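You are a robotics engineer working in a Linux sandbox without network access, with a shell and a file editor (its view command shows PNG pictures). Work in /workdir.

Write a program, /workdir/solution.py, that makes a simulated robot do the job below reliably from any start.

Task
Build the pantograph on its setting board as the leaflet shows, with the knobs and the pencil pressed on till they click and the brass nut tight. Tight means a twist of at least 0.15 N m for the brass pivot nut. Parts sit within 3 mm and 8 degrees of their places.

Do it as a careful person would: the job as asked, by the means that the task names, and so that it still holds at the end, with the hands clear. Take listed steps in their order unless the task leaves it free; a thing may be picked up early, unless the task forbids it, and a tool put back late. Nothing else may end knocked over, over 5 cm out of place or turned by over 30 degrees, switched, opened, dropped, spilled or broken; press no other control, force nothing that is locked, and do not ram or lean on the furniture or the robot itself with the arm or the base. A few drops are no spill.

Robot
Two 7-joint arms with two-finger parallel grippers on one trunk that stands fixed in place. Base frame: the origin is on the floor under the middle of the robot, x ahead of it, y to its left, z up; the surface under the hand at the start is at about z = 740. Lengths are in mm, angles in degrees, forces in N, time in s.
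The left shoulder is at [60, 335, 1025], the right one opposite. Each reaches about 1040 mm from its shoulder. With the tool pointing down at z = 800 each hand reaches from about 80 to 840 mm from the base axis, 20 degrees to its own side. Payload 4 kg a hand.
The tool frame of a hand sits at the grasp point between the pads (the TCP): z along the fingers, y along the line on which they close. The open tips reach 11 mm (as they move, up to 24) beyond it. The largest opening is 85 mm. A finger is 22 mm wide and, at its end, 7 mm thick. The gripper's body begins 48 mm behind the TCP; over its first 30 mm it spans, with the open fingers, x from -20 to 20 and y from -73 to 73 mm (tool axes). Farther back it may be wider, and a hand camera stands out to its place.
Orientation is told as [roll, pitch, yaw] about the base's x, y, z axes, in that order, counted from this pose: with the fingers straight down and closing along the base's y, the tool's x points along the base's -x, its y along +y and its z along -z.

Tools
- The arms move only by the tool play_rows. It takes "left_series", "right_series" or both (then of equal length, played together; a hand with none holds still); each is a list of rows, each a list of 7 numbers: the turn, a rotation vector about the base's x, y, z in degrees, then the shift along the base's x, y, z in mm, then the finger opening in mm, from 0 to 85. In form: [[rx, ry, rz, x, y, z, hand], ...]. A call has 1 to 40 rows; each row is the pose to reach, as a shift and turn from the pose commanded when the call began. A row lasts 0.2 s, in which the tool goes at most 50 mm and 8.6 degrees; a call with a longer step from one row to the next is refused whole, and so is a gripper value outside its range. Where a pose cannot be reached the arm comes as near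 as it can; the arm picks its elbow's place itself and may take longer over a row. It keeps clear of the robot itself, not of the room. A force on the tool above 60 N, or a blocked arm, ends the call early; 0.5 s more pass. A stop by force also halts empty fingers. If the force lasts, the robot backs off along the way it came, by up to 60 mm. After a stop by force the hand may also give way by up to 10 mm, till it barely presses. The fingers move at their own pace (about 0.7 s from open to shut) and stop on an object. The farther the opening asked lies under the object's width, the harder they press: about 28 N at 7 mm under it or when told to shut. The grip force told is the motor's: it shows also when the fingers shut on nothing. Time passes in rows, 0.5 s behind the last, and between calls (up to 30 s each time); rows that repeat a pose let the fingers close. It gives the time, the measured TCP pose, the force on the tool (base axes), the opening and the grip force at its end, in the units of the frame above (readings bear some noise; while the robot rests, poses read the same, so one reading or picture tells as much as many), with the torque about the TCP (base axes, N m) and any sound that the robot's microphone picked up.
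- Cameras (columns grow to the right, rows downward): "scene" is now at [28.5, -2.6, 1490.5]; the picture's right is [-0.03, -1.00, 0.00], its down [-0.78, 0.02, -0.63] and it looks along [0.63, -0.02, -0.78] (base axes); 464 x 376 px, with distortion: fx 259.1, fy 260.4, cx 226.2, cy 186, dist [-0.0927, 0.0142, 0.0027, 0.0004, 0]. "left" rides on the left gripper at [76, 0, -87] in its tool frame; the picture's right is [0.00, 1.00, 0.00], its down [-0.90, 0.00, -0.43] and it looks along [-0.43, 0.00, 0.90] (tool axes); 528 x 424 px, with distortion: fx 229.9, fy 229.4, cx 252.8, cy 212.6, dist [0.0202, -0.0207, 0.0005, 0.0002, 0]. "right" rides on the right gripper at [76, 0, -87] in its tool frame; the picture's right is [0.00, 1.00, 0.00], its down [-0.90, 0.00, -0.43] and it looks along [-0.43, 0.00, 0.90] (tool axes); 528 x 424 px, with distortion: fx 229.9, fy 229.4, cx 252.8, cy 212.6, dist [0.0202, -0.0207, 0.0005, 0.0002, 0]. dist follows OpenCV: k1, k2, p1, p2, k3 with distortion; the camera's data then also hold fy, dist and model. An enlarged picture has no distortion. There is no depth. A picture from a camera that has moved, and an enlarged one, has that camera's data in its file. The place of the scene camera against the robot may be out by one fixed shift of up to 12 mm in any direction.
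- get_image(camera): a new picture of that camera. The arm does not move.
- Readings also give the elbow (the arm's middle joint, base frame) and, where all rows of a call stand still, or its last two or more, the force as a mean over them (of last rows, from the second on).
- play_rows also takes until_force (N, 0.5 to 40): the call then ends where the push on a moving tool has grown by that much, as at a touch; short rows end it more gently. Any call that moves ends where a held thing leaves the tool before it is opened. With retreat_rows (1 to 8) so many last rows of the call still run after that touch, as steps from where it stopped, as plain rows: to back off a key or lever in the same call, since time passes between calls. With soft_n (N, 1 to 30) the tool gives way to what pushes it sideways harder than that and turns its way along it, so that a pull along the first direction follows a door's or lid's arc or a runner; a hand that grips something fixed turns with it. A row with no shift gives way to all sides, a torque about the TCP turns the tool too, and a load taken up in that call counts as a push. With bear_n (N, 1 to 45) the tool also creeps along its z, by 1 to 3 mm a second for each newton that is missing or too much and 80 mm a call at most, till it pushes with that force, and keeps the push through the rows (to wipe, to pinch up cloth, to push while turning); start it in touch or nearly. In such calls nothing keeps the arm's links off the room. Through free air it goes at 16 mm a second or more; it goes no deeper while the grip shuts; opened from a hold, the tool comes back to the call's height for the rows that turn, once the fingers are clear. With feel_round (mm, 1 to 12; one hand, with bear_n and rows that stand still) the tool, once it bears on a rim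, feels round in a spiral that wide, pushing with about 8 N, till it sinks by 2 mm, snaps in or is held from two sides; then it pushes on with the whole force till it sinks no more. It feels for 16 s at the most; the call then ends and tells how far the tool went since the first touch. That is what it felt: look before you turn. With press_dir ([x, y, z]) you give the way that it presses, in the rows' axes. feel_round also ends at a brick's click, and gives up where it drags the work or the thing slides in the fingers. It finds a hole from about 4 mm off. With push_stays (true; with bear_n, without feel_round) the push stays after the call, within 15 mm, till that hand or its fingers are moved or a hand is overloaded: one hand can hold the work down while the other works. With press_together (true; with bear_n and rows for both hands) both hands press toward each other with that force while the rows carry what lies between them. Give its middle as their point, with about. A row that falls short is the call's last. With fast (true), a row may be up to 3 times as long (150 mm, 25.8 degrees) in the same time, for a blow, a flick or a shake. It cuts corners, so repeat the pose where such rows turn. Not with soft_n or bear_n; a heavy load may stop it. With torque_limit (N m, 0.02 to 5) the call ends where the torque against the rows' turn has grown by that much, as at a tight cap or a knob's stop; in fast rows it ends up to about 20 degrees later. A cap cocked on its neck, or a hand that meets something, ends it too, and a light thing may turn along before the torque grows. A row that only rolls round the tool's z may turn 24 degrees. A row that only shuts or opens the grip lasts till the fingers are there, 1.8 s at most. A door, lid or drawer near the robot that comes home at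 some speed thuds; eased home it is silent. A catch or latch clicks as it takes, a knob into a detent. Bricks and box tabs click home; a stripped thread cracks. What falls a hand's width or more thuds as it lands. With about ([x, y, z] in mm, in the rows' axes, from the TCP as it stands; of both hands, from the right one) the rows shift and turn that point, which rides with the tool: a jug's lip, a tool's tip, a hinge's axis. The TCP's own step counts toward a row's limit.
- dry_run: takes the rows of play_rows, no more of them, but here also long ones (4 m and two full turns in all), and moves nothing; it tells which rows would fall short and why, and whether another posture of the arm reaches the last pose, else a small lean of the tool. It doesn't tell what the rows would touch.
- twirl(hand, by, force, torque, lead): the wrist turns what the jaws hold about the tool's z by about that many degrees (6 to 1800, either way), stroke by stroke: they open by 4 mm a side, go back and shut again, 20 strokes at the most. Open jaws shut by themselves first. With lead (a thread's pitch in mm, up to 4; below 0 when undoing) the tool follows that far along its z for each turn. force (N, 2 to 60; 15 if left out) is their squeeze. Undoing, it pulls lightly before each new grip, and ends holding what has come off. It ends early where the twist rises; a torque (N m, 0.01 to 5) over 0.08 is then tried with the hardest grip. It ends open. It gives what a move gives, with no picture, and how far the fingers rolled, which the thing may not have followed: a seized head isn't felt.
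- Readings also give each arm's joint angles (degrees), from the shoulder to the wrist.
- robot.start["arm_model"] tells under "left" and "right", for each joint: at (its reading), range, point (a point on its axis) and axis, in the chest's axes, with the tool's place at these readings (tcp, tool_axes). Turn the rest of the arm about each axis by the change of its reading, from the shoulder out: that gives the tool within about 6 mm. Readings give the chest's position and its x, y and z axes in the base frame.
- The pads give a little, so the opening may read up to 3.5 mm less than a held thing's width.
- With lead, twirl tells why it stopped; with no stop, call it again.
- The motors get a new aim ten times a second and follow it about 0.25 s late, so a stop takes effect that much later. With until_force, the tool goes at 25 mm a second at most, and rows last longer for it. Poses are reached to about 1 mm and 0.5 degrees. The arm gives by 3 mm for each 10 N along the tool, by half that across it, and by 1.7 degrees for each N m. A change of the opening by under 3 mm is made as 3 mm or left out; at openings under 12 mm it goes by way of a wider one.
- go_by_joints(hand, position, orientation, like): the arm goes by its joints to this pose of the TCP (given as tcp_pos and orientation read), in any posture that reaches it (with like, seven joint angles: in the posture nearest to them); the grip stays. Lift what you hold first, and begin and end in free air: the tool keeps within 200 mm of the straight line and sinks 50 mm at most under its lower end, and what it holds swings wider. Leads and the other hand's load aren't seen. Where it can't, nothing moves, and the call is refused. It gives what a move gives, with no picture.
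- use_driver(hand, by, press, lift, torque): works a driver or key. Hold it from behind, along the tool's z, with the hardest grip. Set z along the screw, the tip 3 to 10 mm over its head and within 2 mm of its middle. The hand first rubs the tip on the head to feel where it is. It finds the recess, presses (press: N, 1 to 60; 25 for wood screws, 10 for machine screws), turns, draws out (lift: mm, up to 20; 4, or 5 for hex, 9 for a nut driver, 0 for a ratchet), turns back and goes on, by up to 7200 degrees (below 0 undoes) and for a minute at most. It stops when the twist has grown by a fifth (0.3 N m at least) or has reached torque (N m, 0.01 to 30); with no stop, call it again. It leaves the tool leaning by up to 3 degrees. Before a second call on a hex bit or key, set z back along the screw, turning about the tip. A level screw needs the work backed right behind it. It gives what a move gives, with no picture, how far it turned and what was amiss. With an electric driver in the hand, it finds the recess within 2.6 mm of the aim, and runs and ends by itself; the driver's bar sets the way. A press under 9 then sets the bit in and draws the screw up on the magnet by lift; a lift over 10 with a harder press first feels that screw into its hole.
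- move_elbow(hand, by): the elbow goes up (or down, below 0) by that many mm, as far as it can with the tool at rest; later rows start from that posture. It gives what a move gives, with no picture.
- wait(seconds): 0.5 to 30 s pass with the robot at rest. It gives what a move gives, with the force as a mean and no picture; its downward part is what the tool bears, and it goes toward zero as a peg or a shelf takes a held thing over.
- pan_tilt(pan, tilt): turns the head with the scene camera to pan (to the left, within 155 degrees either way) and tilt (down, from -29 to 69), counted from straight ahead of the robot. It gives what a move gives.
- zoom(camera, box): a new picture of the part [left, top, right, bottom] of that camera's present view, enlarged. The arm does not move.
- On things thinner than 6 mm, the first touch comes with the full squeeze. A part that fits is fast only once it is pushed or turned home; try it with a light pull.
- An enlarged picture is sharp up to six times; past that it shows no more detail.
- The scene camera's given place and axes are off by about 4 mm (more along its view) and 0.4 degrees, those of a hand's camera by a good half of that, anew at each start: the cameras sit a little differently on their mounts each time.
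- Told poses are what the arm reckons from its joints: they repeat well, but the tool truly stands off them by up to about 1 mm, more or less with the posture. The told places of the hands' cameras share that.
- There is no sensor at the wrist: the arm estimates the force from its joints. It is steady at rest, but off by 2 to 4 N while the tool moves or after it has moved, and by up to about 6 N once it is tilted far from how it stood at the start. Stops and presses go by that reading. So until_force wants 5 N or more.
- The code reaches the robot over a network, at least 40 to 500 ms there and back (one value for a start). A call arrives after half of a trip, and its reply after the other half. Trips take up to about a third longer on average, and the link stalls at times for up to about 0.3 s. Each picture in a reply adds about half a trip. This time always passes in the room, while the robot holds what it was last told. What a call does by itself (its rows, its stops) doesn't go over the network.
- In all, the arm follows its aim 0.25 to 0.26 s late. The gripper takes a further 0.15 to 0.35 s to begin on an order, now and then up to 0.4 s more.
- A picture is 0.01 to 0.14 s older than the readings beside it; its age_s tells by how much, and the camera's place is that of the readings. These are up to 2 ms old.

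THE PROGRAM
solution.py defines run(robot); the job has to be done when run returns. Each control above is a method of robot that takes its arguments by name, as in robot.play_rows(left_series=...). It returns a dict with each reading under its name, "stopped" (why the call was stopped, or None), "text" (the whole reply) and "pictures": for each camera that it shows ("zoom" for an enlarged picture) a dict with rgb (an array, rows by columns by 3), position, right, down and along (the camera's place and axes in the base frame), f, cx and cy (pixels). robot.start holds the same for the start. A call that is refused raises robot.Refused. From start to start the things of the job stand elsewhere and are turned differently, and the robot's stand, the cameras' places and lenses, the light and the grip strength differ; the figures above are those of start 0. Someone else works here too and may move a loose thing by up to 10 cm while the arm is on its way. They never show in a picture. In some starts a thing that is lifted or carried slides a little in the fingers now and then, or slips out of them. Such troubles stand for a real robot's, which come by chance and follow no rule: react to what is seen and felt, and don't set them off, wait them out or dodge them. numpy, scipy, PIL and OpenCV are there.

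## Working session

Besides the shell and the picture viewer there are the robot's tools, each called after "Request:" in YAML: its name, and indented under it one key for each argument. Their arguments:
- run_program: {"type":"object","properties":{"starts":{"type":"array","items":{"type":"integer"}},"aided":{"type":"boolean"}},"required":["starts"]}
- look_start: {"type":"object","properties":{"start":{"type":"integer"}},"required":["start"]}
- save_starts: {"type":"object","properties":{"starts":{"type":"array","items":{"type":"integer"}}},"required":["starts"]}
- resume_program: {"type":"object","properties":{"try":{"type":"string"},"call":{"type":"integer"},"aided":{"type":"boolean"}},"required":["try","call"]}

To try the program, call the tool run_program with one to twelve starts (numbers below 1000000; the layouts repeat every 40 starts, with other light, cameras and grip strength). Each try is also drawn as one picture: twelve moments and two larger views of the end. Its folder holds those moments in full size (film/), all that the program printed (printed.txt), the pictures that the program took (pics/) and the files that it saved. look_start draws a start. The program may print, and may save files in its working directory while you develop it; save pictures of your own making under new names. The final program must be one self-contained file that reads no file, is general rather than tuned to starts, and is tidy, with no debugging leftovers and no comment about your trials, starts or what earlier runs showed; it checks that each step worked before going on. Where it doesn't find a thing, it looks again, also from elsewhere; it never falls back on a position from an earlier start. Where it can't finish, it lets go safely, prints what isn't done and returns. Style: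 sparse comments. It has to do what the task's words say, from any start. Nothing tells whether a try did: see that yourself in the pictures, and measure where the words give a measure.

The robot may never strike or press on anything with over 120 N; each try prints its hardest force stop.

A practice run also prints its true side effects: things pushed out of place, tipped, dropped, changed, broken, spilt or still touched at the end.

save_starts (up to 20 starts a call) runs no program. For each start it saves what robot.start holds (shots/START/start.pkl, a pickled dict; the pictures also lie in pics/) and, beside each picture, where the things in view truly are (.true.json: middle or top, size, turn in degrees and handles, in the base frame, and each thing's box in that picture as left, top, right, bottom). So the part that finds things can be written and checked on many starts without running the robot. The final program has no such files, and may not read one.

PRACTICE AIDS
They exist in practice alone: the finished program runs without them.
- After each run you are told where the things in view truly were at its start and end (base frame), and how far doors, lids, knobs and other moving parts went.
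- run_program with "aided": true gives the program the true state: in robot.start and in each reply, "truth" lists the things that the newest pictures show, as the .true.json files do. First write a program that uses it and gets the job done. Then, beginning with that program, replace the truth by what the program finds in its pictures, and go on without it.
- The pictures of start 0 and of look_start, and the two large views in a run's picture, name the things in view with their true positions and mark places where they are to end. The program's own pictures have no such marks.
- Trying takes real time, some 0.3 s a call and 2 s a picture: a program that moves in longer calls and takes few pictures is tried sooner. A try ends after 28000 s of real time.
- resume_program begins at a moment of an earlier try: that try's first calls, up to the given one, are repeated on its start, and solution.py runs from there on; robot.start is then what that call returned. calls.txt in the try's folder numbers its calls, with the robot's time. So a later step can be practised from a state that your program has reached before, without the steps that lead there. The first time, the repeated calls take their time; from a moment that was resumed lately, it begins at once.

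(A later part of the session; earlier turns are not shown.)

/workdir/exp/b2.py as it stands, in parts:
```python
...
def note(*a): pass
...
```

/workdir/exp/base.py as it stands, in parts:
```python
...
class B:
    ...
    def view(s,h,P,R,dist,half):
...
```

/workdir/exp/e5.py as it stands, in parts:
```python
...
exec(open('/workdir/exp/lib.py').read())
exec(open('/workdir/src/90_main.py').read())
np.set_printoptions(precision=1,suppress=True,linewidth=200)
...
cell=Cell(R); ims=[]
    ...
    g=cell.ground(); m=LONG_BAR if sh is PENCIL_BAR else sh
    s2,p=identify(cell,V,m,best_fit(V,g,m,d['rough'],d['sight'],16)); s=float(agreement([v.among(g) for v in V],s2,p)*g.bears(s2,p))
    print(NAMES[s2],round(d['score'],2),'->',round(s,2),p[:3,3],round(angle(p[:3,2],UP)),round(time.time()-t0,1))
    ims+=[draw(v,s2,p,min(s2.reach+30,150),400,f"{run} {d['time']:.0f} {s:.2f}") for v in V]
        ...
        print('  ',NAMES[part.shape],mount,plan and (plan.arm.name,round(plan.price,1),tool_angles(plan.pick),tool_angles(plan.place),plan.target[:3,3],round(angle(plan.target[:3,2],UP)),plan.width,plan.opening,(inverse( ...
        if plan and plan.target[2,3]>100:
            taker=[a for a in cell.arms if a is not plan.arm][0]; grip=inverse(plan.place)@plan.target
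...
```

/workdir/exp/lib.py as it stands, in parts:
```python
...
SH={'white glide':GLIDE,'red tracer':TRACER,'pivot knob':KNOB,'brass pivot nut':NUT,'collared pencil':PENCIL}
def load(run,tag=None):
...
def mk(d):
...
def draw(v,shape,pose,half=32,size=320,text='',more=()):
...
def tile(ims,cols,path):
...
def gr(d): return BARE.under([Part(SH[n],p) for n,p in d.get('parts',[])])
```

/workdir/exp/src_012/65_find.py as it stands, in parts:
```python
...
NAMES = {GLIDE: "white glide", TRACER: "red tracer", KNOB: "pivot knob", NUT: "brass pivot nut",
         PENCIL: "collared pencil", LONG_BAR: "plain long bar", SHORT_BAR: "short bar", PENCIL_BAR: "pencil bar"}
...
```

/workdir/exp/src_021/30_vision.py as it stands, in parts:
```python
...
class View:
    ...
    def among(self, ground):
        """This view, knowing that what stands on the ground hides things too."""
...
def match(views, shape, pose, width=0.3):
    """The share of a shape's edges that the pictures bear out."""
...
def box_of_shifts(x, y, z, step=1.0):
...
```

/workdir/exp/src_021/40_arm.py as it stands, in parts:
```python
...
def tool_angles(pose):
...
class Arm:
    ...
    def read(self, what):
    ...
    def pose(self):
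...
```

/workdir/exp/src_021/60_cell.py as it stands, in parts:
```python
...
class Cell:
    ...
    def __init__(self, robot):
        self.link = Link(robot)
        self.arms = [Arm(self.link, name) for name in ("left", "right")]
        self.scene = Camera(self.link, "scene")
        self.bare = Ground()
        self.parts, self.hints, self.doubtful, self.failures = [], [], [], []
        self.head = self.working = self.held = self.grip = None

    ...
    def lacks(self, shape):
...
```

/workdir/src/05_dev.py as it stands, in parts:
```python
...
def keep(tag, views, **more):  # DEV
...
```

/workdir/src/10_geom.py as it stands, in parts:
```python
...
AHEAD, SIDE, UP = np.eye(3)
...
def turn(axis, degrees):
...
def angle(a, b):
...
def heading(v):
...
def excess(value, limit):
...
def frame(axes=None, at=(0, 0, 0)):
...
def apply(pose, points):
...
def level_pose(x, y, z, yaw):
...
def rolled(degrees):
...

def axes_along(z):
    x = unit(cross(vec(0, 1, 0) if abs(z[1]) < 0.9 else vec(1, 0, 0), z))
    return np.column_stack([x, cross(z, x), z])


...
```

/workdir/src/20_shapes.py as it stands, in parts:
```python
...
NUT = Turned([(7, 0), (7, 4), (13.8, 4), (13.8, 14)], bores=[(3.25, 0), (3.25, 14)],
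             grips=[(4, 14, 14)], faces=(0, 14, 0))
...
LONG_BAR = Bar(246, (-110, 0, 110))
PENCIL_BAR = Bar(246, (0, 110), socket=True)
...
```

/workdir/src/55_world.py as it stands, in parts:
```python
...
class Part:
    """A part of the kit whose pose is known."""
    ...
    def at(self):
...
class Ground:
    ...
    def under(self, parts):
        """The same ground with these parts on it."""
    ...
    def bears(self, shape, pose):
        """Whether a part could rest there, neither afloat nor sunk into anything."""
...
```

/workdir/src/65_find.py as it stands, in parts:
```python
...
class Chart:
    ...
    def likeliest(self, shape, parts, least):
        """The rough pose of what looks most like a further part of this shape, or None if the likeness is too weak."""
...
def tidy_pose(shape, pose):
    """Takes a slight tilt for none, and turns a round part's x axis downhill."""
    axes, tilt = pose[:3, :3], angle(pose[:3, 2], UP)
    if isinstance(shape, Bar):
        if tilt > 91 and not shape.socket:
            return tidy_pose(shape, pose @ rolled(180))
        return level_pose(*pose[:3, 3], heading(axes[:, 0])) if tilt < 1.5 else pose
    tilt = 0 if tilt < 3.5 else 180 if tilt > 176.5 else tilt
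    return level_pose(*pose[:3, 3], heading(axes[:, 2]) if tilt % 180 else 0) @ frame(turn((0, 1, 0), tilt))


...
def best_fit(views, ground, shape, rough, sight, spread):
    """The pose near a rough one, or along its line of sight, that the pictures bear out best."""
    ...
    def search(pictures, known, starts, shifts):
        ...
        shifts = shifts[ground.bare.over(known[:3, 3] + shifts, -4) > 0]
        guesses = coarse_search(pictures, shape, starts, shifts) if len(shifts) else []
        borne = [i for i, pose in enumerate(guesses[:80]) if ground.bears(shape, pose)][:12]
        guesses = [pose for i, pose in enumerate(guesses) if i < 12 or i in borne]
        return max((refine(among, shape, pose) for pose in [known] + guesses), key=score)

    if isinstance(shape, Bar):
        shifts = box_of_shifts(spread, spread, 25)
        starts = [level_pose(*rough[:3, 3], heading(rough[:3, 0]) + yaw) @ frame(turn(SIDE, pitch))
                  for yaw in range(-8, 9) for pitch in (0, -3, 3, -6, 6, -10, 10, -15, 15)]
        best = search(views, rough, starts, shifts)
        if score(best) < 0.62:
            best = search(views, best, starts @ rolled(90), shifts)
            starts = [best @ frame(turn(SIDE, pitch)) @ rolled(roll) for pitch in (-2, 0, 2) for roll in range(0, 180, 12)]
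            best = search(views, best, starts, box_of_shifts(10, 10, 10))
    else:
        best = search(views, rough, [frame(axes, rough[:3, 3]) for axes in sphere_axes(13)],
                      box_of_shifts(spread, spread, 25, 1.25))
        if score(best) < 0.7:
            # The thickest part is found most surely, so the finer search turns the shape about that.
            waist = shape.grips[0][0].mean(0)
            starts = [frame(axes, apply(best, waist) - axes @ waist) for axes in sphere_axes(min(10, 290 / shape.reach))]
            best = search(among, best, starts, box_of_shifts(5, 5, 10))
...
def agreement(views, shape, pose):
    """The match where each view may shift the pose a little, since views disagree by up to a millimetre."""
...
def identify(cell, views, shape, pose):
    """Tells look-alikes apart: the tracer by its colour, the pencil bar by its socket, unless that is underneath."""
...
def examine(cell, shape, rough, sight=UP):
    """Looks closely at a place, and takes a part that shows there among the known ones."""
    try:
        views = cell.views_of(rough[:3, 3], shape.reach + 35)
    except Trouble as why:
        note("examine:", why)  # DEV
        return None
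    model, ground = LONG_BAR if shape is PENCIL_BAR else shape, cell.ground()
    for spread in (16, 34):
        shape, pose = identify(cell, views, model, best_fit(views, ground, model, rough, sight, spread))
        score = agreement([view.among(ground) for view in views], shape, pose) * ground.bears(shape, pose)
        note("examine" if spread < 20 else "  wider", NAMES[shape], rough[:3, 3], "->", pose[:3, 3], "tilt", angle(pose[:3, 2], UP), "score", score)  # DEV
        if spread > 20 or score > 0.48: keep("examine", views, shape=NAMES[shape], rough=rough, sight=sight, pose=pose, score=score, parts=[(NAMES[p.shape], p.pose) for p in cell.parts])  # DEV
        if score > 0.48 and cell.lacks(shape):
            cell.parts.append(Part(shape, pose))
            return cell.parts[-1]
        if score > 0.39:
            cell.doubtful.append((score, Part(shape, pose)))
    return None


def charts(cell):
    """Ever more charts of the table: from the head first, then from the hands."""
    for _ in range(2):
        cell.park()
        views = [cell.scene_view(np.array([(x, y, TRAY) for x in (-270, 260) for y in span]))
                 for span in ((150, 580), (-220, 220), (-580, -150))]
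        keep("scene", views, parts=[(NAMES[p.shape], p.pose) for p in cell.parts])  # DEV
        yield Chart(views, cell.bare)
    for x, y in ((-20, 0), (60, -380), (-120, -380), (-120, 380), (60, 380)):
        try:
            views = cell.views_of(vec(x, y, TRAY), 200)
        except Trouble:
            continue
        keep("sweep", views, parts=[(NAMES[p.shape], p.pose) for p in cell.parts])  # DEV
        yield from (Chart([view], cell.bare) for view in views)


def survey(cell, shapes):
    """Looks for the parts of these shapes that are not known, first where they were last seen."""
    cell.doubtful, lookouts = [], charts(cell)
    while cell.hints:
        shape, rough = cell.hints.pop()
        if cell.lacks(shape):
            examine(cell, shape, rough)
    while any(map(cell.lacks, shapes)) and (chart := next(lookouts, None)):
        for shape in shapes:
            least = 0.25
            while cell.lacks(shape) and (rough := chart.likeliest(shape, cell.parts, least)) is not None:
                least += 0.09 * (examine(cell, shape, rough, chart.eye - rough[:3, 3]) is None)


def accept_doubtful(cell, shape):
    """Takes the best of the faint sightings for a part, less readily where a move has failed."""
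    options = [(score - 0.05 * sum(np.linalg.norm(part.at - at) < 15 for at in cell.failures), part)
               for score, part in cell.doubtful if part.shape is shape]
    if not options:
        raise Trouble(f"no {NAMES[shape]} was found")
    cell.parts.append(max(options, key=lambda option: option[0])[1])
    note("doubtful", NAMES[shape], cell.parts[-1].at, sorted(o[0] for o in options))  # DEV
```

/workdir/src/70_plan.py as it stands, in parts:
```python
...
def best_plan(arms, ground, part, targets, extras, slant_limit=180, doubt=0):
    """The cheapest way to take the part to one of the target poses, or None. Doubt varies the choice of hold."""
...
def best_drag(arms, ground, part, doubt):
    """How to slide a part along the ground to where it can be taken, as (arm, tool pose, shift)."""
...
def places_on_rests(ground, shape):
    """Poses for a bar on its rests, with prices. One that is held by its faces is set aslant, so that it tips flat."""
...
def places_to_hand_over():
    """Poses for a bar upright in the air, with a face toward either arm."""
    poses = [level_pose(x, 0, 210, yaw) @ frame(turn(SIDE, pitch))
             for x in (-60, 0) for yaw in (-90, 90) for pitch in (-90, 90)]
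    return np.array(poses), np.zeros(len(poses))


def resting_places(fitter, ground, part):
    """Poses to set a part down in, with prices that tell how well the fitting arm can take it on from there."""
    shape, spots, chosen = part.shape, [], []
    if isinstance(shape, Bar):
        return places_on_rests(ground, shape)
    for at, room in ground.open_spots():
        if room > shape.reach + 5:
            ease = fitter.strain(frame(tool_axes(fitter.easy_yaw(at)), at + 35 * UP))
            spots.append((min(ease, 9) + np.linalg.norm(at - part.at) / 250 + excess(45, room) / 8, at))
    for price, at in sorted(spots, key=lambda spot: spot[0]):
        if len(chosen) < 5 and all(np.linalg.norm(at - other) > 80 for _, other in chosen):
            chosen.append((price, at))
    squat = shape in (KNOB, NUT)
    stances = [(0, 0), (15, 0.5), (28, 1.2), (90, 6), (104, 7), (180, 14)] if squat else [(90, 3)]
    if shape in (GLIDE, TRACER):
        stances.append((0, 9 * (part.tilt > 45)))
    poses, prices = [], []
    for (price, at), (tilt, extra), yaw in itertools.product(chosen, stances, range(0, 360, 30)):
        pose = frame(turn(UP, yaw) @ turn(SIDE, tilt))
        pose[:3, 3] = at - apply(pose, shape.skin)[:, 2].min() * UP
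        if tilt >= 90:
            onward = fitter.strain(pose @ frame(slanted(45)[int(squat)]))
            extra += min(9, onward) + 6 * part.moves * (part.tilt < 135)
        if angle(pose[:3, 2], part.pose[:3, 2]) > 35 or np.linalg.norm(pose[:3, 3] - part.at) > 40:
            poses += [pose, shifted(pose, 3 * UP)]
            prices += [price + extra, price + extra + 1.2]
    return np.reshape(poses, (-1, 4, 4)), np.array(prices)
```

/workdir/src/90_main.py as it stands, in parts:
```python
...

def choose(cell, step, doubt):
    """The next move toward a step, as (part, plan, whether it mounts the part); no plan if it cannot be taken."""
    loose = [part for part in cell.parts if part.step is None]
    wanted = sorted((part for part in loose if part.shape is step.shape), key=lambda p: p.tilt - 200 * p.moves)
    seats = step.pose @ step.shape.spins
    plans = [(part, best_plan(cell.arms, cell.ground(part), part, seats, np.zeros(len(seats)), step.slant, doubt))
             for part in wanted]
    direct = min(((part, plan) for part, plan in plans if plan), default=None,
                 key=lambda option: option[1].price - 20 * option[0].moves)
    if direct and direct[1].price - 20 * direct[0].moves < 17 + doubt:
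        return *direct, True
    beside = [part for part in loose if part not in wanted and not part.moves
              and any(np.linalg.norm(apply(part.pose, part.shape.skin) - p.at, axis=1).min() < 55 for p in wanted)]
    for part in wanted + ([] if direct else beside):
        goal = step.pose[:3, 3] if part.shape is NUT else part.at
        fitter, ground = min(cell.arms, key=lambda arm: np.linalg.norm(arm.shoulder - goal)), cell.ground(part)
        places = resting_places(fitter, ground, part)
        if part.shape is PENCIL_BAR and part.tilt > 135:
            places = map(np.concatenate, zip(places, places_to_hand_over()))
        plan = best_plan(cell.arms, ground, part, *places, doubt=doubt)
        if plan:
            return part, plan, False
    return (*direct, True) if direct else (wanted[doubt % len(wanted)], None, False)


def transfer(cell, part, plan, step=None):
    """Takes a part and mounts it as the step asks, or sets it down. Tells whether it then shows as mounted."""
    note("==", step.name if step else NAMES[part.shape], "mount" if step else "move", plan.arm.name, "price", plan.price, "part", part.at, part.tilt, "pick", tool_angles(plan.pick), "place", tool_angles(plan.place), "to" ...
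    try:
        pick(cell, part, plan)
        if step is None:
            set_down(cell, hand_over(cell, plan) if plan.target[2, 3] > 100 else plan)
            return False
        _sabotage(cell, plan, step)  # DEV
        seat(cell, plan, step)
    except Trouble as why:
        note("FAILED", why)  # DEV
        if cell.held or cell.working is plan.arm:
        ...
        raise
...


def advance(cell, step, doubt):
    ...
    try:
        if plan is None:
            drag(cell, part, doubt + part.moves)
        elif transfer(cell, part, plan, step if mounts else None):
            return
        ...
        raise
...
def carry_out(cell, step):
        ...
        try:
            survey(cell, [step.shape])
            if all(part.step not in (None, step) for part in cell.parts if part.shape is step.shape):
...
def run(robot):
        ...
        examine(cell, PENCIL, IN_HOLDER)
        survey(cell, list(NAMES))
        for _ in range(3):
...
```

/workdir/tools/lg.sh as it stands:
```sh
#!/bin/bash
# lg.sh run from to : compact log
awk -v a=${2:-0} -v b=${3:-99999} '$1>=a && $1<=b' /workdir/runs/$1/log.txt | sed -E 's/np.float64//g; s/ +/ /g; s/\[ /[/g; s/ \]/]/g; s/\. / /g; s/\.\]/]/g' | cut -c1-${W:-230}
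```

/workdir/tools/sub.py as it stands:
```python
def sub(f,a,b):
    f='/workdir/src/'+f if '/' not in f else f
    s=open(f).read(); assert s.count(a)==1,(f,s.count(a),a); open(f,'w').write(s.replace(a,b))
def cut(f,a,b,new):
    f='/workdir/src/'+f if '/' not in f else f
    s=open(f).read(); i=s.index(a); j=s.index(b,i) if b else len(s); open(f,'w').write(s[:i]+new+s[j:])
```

```bash
cd /workdir && cp -r src exp/src_022 && python3 - <<'EOF'
exec(open('tools/sub.py').read())
cut('90_main.py','def choose(','def transfer(','''def in_the_way(part, step):
    """Whether a loose part lies on the board at or beside a step's place."""
    skin, place = apply(part.pose, part.shape.skin[::9]), apply(step.pose, step.shape.skin[::9])
    return part.at[2] > 0 and np.linalg.norm((skin[:, None] - place)[..., :2], axis=-1).min() < 22


def choose(cell, step, doubt):
    """The next move toward a step, as (part, plan, whether it mounts the part); no plan if it cannot be taken."""
    loose = sorted((part for part in cell.parts if part.step is None), key=lambda p: p.tilt - 200 * p.moves)
    wanted = [part for part in loose if in_the_way(part, step)] or [part for part in loose if part.shape is step.shape]
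    seats = step.pose @ step.shape.spins
    plans = [(part, best_plan(cell.arms, cell.ground(part), part, seats, np.zeros(len(seats)), step.slant, doubt))
             for part in wanted if all(other.shape is step.shape for other in wanted)]
    direct = min(((part, plan) for part, plan in plans if plan), default=None,
                 key=lambda option: option[1].price - 20 * option[0].moves)
    if direct and direct[1].price - 20 * direct[0].moves < 17 + doubt:
        return *direct, True
    beside = [part for part in loose if part not in wanted and not part.moves
              and any(np.linalg.norm(apply(part.pose, part.shape.skin) - p.at, axis=1).min() < 55 for p in wanted)]
    for part in wanted + ([] if direct else beside):
        goal = step.pose[:3, 3] if part.shape is NUT else part.at
        fitter, ground = min(cell.arms, key=lambda arm: np.linalg.norm(arm.shoulder - goal)), cell.ground(part)
        places = resting_places(fitter, ground.under([Part(step.shape, step.pose)]), part)
        if part.shape is PENCIL_BAR and part.tilt > 135:
            places = map(np.concatenate, zip(places, places_to_hand_over()))
        plan = best_plan(cell.arms, ground, part, *places, doubt=doubt + excess(part.moves, 1))
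        if plan:
            return part, plan, False
    return (*direct, True) if direct else (wanted[doubt % len(wanted)], None, False)


''')
sub('90_main.py','survey(cell, [step.shape])','survey(cell, step.shape)')
sub('90_main.py','survey(cell, list(NAMES))','survey(cell)')
sub('60_cell.py','''        self.parts, self.hints, self.doubtful, self.failures = [], [], [], []''','''        self.parts, self.hints, self.doubtful, self.failures, self.missing = [], [], [], [], []''')
cut('65_find.py','def survey(','def accept_doubtful(','''def survey(cell, needed=None):
    """Looks for all unknown parts, first where they were last seen. What was not found waits till it is needed."""
    shapes = [shape for shape in NAMES if shape is needed or shape not in cell.missing]
    cell.doubtful, lookouts = [], charts(cell)
    while cell.hints:
        shape, rough = cell.hints.pop()
        if cell.lacks(shape):
            examine(cell, shape, rough)
    while any(map(cell.lacks, shapes)) and (chart := next(lookouts, None)):
        for shape in shapes:
            least = 0.25
            while cell.lacks(shape) and (rough := chart.likeliest(shape, cell.parts, least)) is not None:
                least += 0.09 * (examine(cell, shape, rough, chart.eye - rough[:3, 3]) is None)
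    cell.missing = list(filter(cell.lacks, NAMES))


''')
sub('65_find.py','''            starts = [best @ frame(turn(SIDE, pitch)) @ rolled(roll) for pitch in (-2, 0, 2) for roll in range(0, 180, 12)]
            best = search(views, best, starts, box_of_shifts(10, 10, 10))''','''            starts = [best @ pitched(pitch) @ rolled(roll) for pitch in (-2, 0, 2) for roll in range(0, 180, 12)]
            best = search(views, best, starts, box_of_shifts(50, 10, 10) @ turn(UP, heading(best[:3, 0])).T)''')
sub('65_find.py','''heading(rough[:3, 0]) + yaw) @ frame(turn(SIDE, pitch))''','''heading(rough[:3, 0]) + yaw) @ pitched(pitch)''')
sub('65_find.py','''@ frame(turn((0, 1, 0), tilt))''','''@ pitched(tilt)''')
sub('70_plan.py','''level_pose(x, 0, 210, yaw) @ frame(turn(SIDE, pitch))
             for x''','''level_pose(x, 0, 210, yaw) @ pitched(pitch) for x''')
sub('10_geom.py','''def axes_along(z):''','''def pitched(degrees):
    return frame(turn(SIDE, degrees))


def axes_along(z):''')
sub('70_plan.py','''def resting_places(fitter, ground, part):''','''def is_new_for(part, pose):
    reversed_bar = part.shape is PENCIL_BAR and pose[:3, 0] @ part.pose[:3, 0] < 0
    return reversed_bar or angle(pose[:3, 2], part.pose[:3, 2]) > 35 or np.linalg.norm(pose[:3, 3] - part.at) > 40


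def resting_places(fitter, ground, part):''')
sub('70_plan.py','''        return places_on_rests(ground, shape)
''','''        poses, prices = places_on_rests(ground, shape)
        new = np.array([is_new_for(part, pose) for pose in poses], bool)
        return poses[new], prices[new]
''')
sub('70_plan.py','''        if angle(pose[:3, 2], part.pose[:3, 2]) > 35 or np.linalg.norm(pose[:3, 3] - part.at) > 40:''','''        if is_new_for(part, pose):''')
EOF
tools/build.sh dev; python3 tools/names.py | grep -v "unused local"; ls runs | tail -20; grep -E "examine|TROUBLE|== " runs/022_start10/log.txt | tail -30 | cut -c1-200
```

```text
2066 solution.py
undefined []
unused ['_']
unused methods []
long [1139, 1153, 1214, 1277, 1480, 1521]
020_start4
020_start5
021_start0
021_start11
021_start16
021_start17
021_start19
021_start2
021_start21
021_start22
021_start23
021_start3
022_start10
022_start11
022_start2
022_start5
022_start6
022_start7
022_start8
022_start9
 437.9 #253 == short bar move left price 2.92 part [-25.36 290.15  -7.77] 0.0 pick [  0.     0.   179.99] place [   0.    0. -180.] to [-25. 290.  -8.] 0.0 w 20.0 [33. 33.] [ 0.    0.   16.82]
 464.8 #271 examine short bar [-23.81 289.72  -8.11] -> [-23.53 290.39  -7.71] tilt 0.0 score 0.8
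 464.8 #271 == short bar move left price 2.92 part [-23.53 290.39  -7.71] 0.0 pick [  0.     0.   179.93] place [   0.    0. -180.] to [-25. 290.  -8.] 0.0 w 20.0 [33. 33.] [ 0.    0.   16.82]
 485.4 #289 examine short bar [-24.29 289.91  -7.8 ] -> [-24.24 290.01  -8.19] tilt 0.0 score 0.81
 485.4 #289 == short bar move left price 2.92 part [-24.24 290.01  -8.19] 0.0 pick [  0.     0.   179.89] place [   0.    0. -180.] to [-25. 290.  -8.] 0.0 w 20.0 [33. 33.] [ 0.    0.   16.82]
 505.1 #306 examine short bar [-25.08 290.19  -8.37] -> [-24.64 290.58  -7.76] tilt 0.0 score 0.82
 505.1 #306 == short bar move left price 2.92 part [-24.64 290.58  -7.76] 0.0 pick [  0.     0.   179.93] place [   0.    0. -180.] to [-25. 290.  -8.] 0.0 w 20.0 [33. 33.] [ 0.    0.   16.82]
 524.8 #323 examine short bar [-25.23 290.44  -7.83] -> [-24.48 290.85  -7.83] tilt 0.0 score 0.81
 524.8 #323 == short bar move left price 2.92 part [-24.48 290.85  -7.83] 0.0 pick [   0.      0.   -179.75] place [   0.    0. -180.] to [-25. 290.  -8.] 0.0 w 20.0 [33. 33.] [ 0.    0.   16.82]
 544.7 #340 examine short bar [-24.31 289.71  -7.93] -> [-24.17 289.8   -7.92] tilt 0.0 score 0.81
 544.7 #340 == short bar move left price 2.92 part [-24.17 289.8   -7.92] 0.0 pick [   0.      0.   -179.93] place [   0.    0. -180.] to [-25. 290.  -8.] 0.0 w 20.0 [33. 33.] [ 0.    0.   16.82]
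 565.7 #358 examine short bar [-24.92 290.08  -8.06] -> [-23.52 290.53  -7.51] tilt 0.0 score 0.8
 565.7 #358 == short bar move left price 2.92 part [-23.52 290.53  -7.51] 0.0 pick [   0.      0.   -179.96] place [   0.    0. -180.] to [-25. 290.  -8.] 0.0 w 20.0 [33. 33.] [ 0.    0.   16.82]
 585.8 #375 examine short bar [-24.94 290.23  -8.31] -> [-23.98 290.28  -7.39] tilt 0.0 score 0.8
 585.8 #375 == short bar move left price 2.92 part [-23.98 290.28  -7.39] 0.0 pick [  0.     0.   179.93] place [   0.    0. -180.] to [-25. 290.  -8.] 0.0 w 20.0 [33. 33.] [ 0.    0.   16.82]
 605.8 #392 examine short bar [-25.05 289.8   -8.09] -> [-24.5  290.79  -7.47] tilt 0.0 score 0.81
 605.8 #392 == short bar move left price 2.92 part [-24.5  290.79  -7.47] 0.0 pick [  0.     0.   179.84] place [   0.    0. -180.] to [-25. 290.  -8.] 0.0 w 20.0 [33. 33.] [ 0.    0.   16.82]
 626.1 #409 examine short bar [-25.14 290.02  -7.93] -> [-24.33 290.31  -7.84] tilt 0.0 score 0.81
 626.1 #409 == short bar move left price 2.92 part [-24.33 290.31  -7.84] 0.0 pick [  0.     0.   179.99] place [   0.    0. -180.] to [-25. 290.  -8.] 0.0 w 20.0 [33. 33.] [ 0.    0.   16.82]
 646.5 #426 examine short bar [-24.6  289.84  -8.19] -> [-23.78 290.36  -7.7 ] tilt 0.0 score 0.81
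 646.5 #426 == short bar move left price 2.92 part [-23.78 290.36  -7.7 ] 0.0 pick [  0.     0.   179.99] place [   0.    0. -180.] to [-25. 290.  -8.] 0.0 w 20.0 [33. 33.] [ 0.    0.   16.82]
 666.4 #443 examine short bar [-25.29 289.81  -8.  ] -> [-24.64 290.31  -7.87] tilt 0.0 score 0.81
 666.4 #443 == short bar move left price 2.92 part [-24.64 290.31  -7.87] 0.0 pick [  0.     0.   179.89] place [   0.    0. -180.] to [-25. 290.  -8.] 0.0 w 20.0 [33. 33.] [ 0.    0.   16.82]
 686.3 #460 examine short bar [-25.07 290.09  -7.91] -> [-24.26 290.    -7.97] tilt 0.0 score 0.81
 686.3 #460 == short bar move left price 2.92 part [-24.26 290.    -7.97] 0.0 pick [  0.     0.   179.97] place [   0.    0. -180.] to [-25. 290.  -8.] 0.0 w 20.0 [33. 33.] [ 0.    0.   16.82]
 706.6 #477 examine short bar [-24.36 289.18  -7.98] -> [-24.57 289.84  -7.86] tilt 0.0 score 0.81
 706.6 #477 == short bar move left price 2.92 part [-24.57 289.84  -7.86] 0.0 pick [  0.     0.   179.76] place [   0.    0. -180.] to [-25. 290.  -8.] 0.0 w 20.0 [33. 33.] [ 0.    0.   16.82]
 726.7 #494 examine short bar [-25.09 290.11  -7.82] -> [-24.08 290.38  -8.11] tilt 0.0 score 0.81
 726.7 #494 == short bar move left price 2.92 part [-24.08 290.38  -8.11] 0.0 pick [   0.      0.   -179.99] place [   0.    0. -180.] to [-25. 290.  -8.] 0.0 w 20.0 [33. 33.] [ 0.    0.   16.82]
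 746.6 #511 examine short bar [-24.78 289.48  -7.81] -> [-24.34 290.18  -8.02] tilt 0.0 score 0.8
```

```bash
cd /workdir && W=170 tools/lg.sh 022_start10 300 440 | grep -E "examine|TROUBLE|== |SABO|wider" ; ls shots | tr '\n' ' '
```

```text
 311.4 #180 examine red tracer [79.78 310.27 -9.06] -> [79.82 310.54 -8.84] tilt 90.02 score 0.62
 311.4 #180 == the red tracer in the tracer hole mount left price 10.3 part [79.82 310.54 -8.84] 90.02 pick [0 45.02 89.54] place [-0 -45 45] to [-70 0 11.25] 0.0 w 6.0 [
 335.6 #194 == the plain long bar mount left price 4.56 part [-25.07 225.32 -7.61] 0.0 pick [0 0 179.99] place [0 0 140.48] to [14.85 70 16] 0.0 w 20.0 [33 33] [-32 0 16.
 347.8 #200 SABOTAGE the plain long bar [-49.65 203.03 88.73] [0.2 0 173.44]
 356.2 #206 TROUBLE sabotage
 360.3 #210 examine plain long bar [-18.56 199.59 -10] -> [-18.97 197.34 -8.2] tilt 0.0 score 0.64
 360.3 #210 == drag plain long bar left [-18.97 197.34 -8.2] 0.0 tool [-18.97 202.34 20.14] [0 0 150] by [0.58 11.99 0]
 387.8 #221 examine plain long bar [-18.16 206.75 -8.2] -> [-18.76 198.98 -10.92] tilt 2.12 score 0.66
 387.8 #221 == the plain long bar mount left price 13.04 part [-18.76 198.98 -10.92] 2.12 pick [0.05 -2.12 176.93] place [0 0 140.48] to [14.85 70 16] 0.0 w 20.0 [27 33] 
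 406.9 #235 == the lower short bar mount right price 3.4 part [-25.35 -290.11 -8.12] 0.0 pick [0 0 179.96] place [0 0 140.48] to [-27.57 -35 16] 0.0 w 20.0 [33 33] [0 0 1
 424.2 #243 SABOTAGE the lower short bar [-28.11 -34.43 78.74] [0.1 0.1 140.61]
 432.5 #249 TROUBLE sabotage
 437.9 #253 examine short bar [-28.31 -34.62 10] -> [-10.55 -23.49 9.45] tilt 43.52 score 0.74
 437.9 #253 == short bar move left price 2.92 part [-25.36 290.15 -7.77] 0.0 pick [0 0 179.99] place [0 0 -180] to [-25 290 -8] 0.0 w 20.0 [33 33] [0 0 16.82]
0 1 10 11 12 13 14 15 16 17 18 19 2 20 21 22 23 3 4 5 6 7 8 9 
```

```bash
cd /workdir && python3 exp/e5.py 022_start10 437.9; python3 exp/e5.py 022_start7 $(W=170 tools/lg.sh 022_start7 520 530 | grep -E "examine|wider" | head -1 | awk '{print $1}')
```

```text
short bar 0.74 -> 0.38 [-25.6 -36.7   7.8] 4 1.9
  sockets [0.1 0.1 0.2 0. ] [ True  True  True  True]
pencil bar 0.54 -> 0.52 [   0.5 -215.4  -10.2] 90 2.4
   pencil bar False ('right', np.float64(14.4), array([  -0.1,    0.1, -161.9]), array([-50.,   0., 180.]), array([ -25., -225.,    1.]), 40, np.float64(8.0), (np.float64(21.0), np.float64(21.0)), array([  0. , -18.3,   0. ])) 1.7
```

```bash
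cd /workdir && cat > exp/b3.py <<'EOF'
exec(open('/workdir/exp/lib.py').read())
np.set_printoptions(precision=2,suppress=True,linewidth=200)
d=[d for d in load(sys.argv[1],'examine') if abs(d['time']-float(sys.argv[2]))<0.3][0]
V=[mk(v) for v in d['views']]; g=gr(d); sh=SH[d['shape']]; m=LONG_BAR if sh is PENCIL_BAR else sh
A=[v.among(g) for v in V]
print([ (round(match([a],sh,d['pose'],0.4),2), round(agreement([a],sh,d['pose']),2)) for a in A], d['score'])
ims=[draw(v,sh,d['pose'],sh.reach+30,400,'old') for v in V]
for sp in (16,34):
    p=best_fit(V,g,m,d['rough'],d['sight'],sp); print(p[:3,3],angle(p[:3,2],UP),[ (round(match([a],m,p,0.4),2), round(agreement([a],m,p),2)) for a in A])
    ims+=[draw(v,m,p,sh.reach+30,400,str(sp)) for v in V]
tile(ims,4,'/workdir/view/a.png')
EOF
python3 exp/b3.py 022_start10 437.9
```

```text
[(np.float64(0.73), np.float64(0.71)), (np.float64(0.76), np.float64(0.77))] 0.7365742357745177
[-25.56 -36.66   7.79] 3.513028228954827 [(np.float64(0.39), np.float64(0.38)), (np.float64(0.38), np.float64(0.39))]
[-10.55 -23.49   9.45] 43.516671897739705 [(np.float64(0.73), np.float64(0.71)), (np.float64(0.75), np.float64(0.77))]
```

View /workdir/view/a.png

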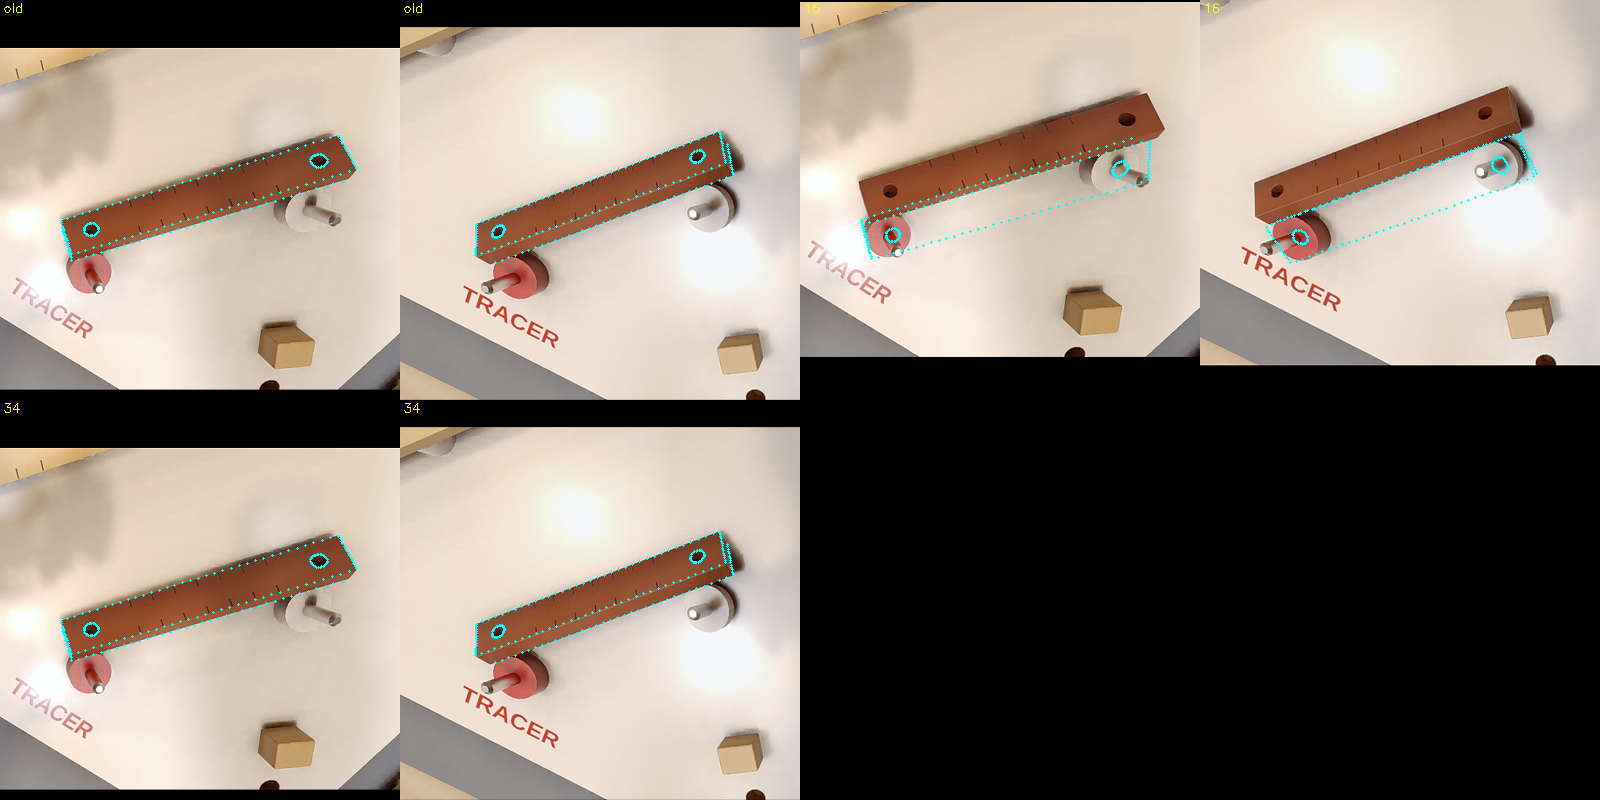

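```bash
cd /workdir && python3 - <<'EOF'
exec(open('tools/sub.py').read())
sub('exp/e5.py',"""    s2,p=identify(cell,V,m,best_fit(V,g,m,d['rough'],d['sight'],16)); s=float(agreement([v.among(g) for v in V],s2,p)*g.bears(s2,p))
""","""    for sp in (16,34):
        s2,p=identify(cell,V,m,best_fit(V,g,m,d['rough'],d['sight'],sp)); s=float(agreement([v.among(g) for v in V],s2,p)*g.bears(s2,p))
        if s>0.48: break
""")
sub('exp/e5.py',"""        if plan and plan.target""","""        if plan is None:
            t0=time.time(); a,tool,sh=best_drag(cell.arms,cell.ground(part),part,0); print('   drag',a.name,tool[:3,3],tool_angles(tool),sh,round(time.time()-t0,1))
        if plan and plan.target""")
EOF
python3 exp/e5.py 022_start10 437.9; W=200 tools/lg.sh 022_start7 515 560 | grep -E "examine|wider|==|socket"
```

```text
short bar 0.74 -> 0.71 [-10.5 -23.5   9.4] 44 3.6
   short bar False None 0.6
  drags [(30, [-70.0, 57.0]), (94, [70.0, -57.0]), (94, [89.0, -15.0]), (94, [-32.0, 84.0]), (97, [-37.0, 30.0])]
   drag right [-10.5 -23.5  43.6] [   0.    0. -150.] [-69.6  57.1   0. ] 2.6
 525.0 #314 sockets [0.14 0.08 0.15 0.04] [True True True True]
 525.0 #314 examine pencil bar [-13.42 -202.39 -10] -> [0.48 -215.42 -10.21] tilt 89.9 score 0.54
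 525.0 #314 == pencil bar move right price 14.44 part [0.48 -215.42 -10.21] 89.9 pick [-0.1 0.14 -161.95] place [-50 0 180] to [-25 -225 0.99] 40.0 w 8.0 [21 21] [0 -18.32 0]
 550.0 #331 sockets [0.19 0.23 0.28 0.24] [True True True True]
 550.0 #331 examine pencil bar [-24.92 -225.44 1.56] -> [-52.99 -235.86 -9.93] tilt 109.87 score 0.55
 550.0 #331 == pencil bar move right price 26.02 part [-52.99 -235.86 -9.93] 109.87 pick [-19.88 -0.93 -179.52] place [34 0 180] to [-25 -225 -1.47] 56.0 w 8.0 [21 21] [32 22.82 -0]
```

```bash
cd /workdir && python3 exp/b3.py 022_start7 525.0
```

```text
[(np.float64(0.52), np.float64(0.52)), (np.float64(0.55), np.float64(0.55))] 0.5351670291690782
[   0.48 -215.42  -10.2 ] 90.09803584599167 [(np.float64(0.57), np.float64(0.57)), (np.float64(0.54), np.float64(0.54))]
[ -29.93 -225.32  -10.25] 90.0687376633943 [(np.float64(0.64), np.float64(0.64)), (np.float64(0.58), np.float64(0.58))]
```

View /workdir/view/a.png

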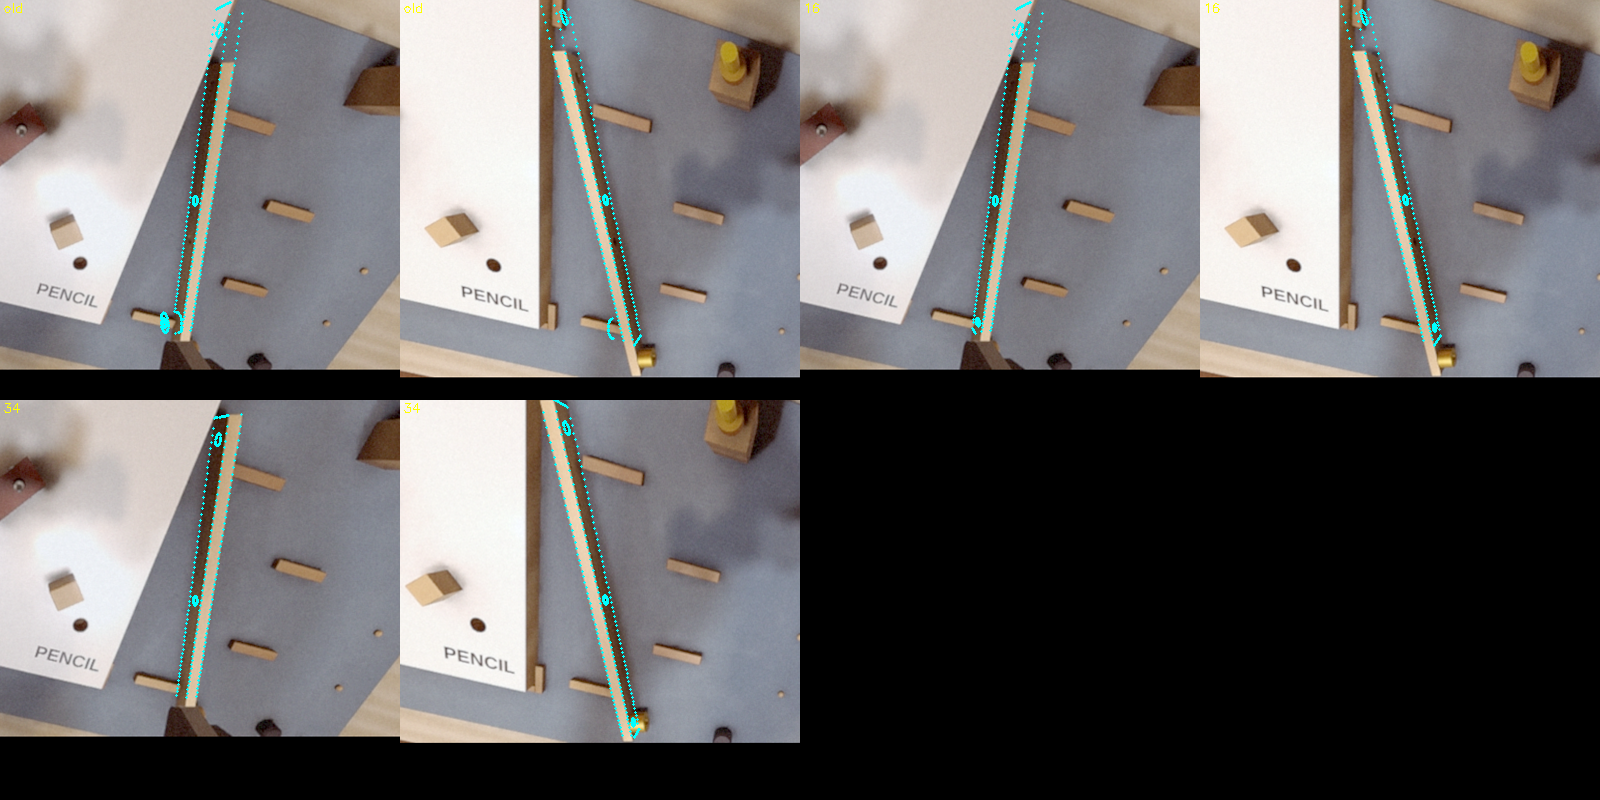

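```bash
cd /workdir && python3 - <<'EOF'
exec(open('tools/sub.py').read())
sub('65_find.py','''            best = search(views, best, starts, box_of_shifts(50, 10, 10) @ turn(UP, heading(best[:3, 0])).T)''','''            best = search(views, best, starts, box_of_shifts(10, 10, 10))
            best = max((best @ frame(at=slide * AHEAD) for slide in range(-70, 71)), key=score)''')
EOF
python3 exp/b3.py 022_start7 525.0; (python3 exp/b2.py a 022_start2 022_start5 022_start6 022_start7 > /tmp/b2a.txt &  python3 exp/b2.py b 022_start8 022_start9 022_start10 022_start11 > /tmp/b2b.txt; wait); cat /tmp/b2a.txt /tmp/b2b.txt | grep -v same | cut -c1-170; cat /tmp/b2a.txt /tmp/b2b.txt | grep -c same
```

```text
[(np.float64(0.52), np.float64(0.52)), (np.float64(0.55), np.float64(0.55))] 0.5351670291690782
[ -29.93 -225.32  -10.25] 90.07019639583459 [(np.float64(0.64), np.float64(0.64)), (np.float64(0.58), np.float64(0.58))]
[ -29.93 -225.32  -10.25] 90.0687376633943 [(np.float64(0.64), np.float64(0.64)), (np.float64(0.58), np.float64(0.58))]
022_start2 338 plain long bar old 68 [0.25 0.75] NEW plain long bar 25 [0.46 0.54] [-19.   6.  -9.] 0.46 2.6
022_start2 397 short bar old 9 [0.57 0.28] NEW short bar 3 [0.38 0.41] [-0. -6. -7.] 0.38 1.7
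022_start2 470 pencil bar old 158 [0.34 0.58] NEW pencil bar 0 [0.54 0.57] [-0. -2.  2.] 0.54 2.3
022_start6 127 pencil bar old 155 [0.64 0.41] NEW pencil bar 0 [0.6  0.58] [-1. -3.  4.] 0.58 2.3
022_start6 348 short bar old 91 [0.48 0.66] NEW short bar 89 [0.51 0.65] [-0.  1.  0.] 0.51 1.9
022_start6 483 pencil bar old 0 [0.56 0.57] NEW pencil bar 156 [0.47 0.6 ] [-0. -0.  4.] 0.47 2.4
022_start6 511 pencil bar old 3 [0.56 0.6 ] NEW pencil bar 118 [0.36 0.24] [-4.  9. 18.] 0.24 2.6
022_start7 338 plain long bar old 72 [0.29 0.69] NEW plain long bar 72 [0.34 0.69] [-56.  12.  -2.] 0.34 2.8
022_start7 525 pencil bar old 90 [0.52 0.55] NEW pencil bar 90 [0.64 0.55] [-30. -10.  -0.] 0.55 2.6
022_start7 550 pencil bar old 110 [0.68 0.42] NEW pencil bar 156 [0.53 0.44] [-15.   3.   7.] 0.44 2.7
022_start8 445 short bar old 68 [0.22 0.51] NEW short bar 23 [0.68 0.67] [ 46.   8. -18.] 0.67 1.8
022_start8 562 short bar old 0 [0.7  0.73] NEW short bar 58 [0.41 0.22] [-23.  12.  19.] 0.22 2.0
022_start9 305 plain long bar old 61 [0.62 0.14] NEW plain long bar 70 [0.24 0.29] [ 22. -25.  -6.] 0.24 2.6
022_start9 451 short bar old 27 [0.62 0.25] NEW short bar 20 [0.34 0.29] [ -0.  -1. -10.] 0.29 1.8
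022_start9 554 short bar old 5 [0.22 0.59] NEW short bar 2 [0.67 0.59] [ -1. -12. -13.] 0.59 1.9
022_start11 576 pencil bar old 115 [0.28 0.79] NEW pencil bar 90 [0.66 0.59] [-9. -7. -2.] 0.59 2.7
33
```

```bash
cd /workdir && python3 - <<'EOF'
exec(open('tools/sub.py').read())
cut('65_find.py','''    model, ground = LONG_BAR if shape is PENCIL_BAR else shape, cell.ground()''','def charts(','''    model, ground, sightings = LONG_BAR if shape is PENCIL_BAR else shape, cell.ground(), []
    for spread in (16, 34):
        shape, pose = identify(cell, views, model, best_fit(views, ground, model, rough, sight, spread))
        score = agreement([view.among(ground) for view in views], shape, pose) * ground.bears(shape, pose)
        note("examine" if spread < 20 else "  wider", NAMES[shape], rough[:3, 3], "->", pose[:3, 3], "tilt", angle(pose[:3, 2], UP), "score", score)  # DEV
        if cell.lacks(shape):
            sightings.append((score, Part(shape, pose)))
            if score > (0.6 if isinstance(shape, Bar) else 0.48):
                break
    score, part = max(sightings, key=lambda sighting: sighting[0], default=(0, None))
    keep("examine", views, shape=NAMES[part.shape if part else shape], rough=rough, sight=sight, pose=part.pose if part else pose, score=score, parts=[(NAMES[p.shape], p.pose) for p in cell.parts])  # DEV
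    if score > 0.48:
        cell.parts.append(part)
        return part
    cell.doubtful += [sighting for sighting in sightings if sighting[0] > 0.39]
    return None


''')
EOF
tools/build.sh dev; python3 tools/names.py | grep -v "unused local"
```

```text
2071 solution.py
undefined []
unused ['_']
unused methods []
long [1139, 1153, 1214, 1278, 1485, 1526]
```

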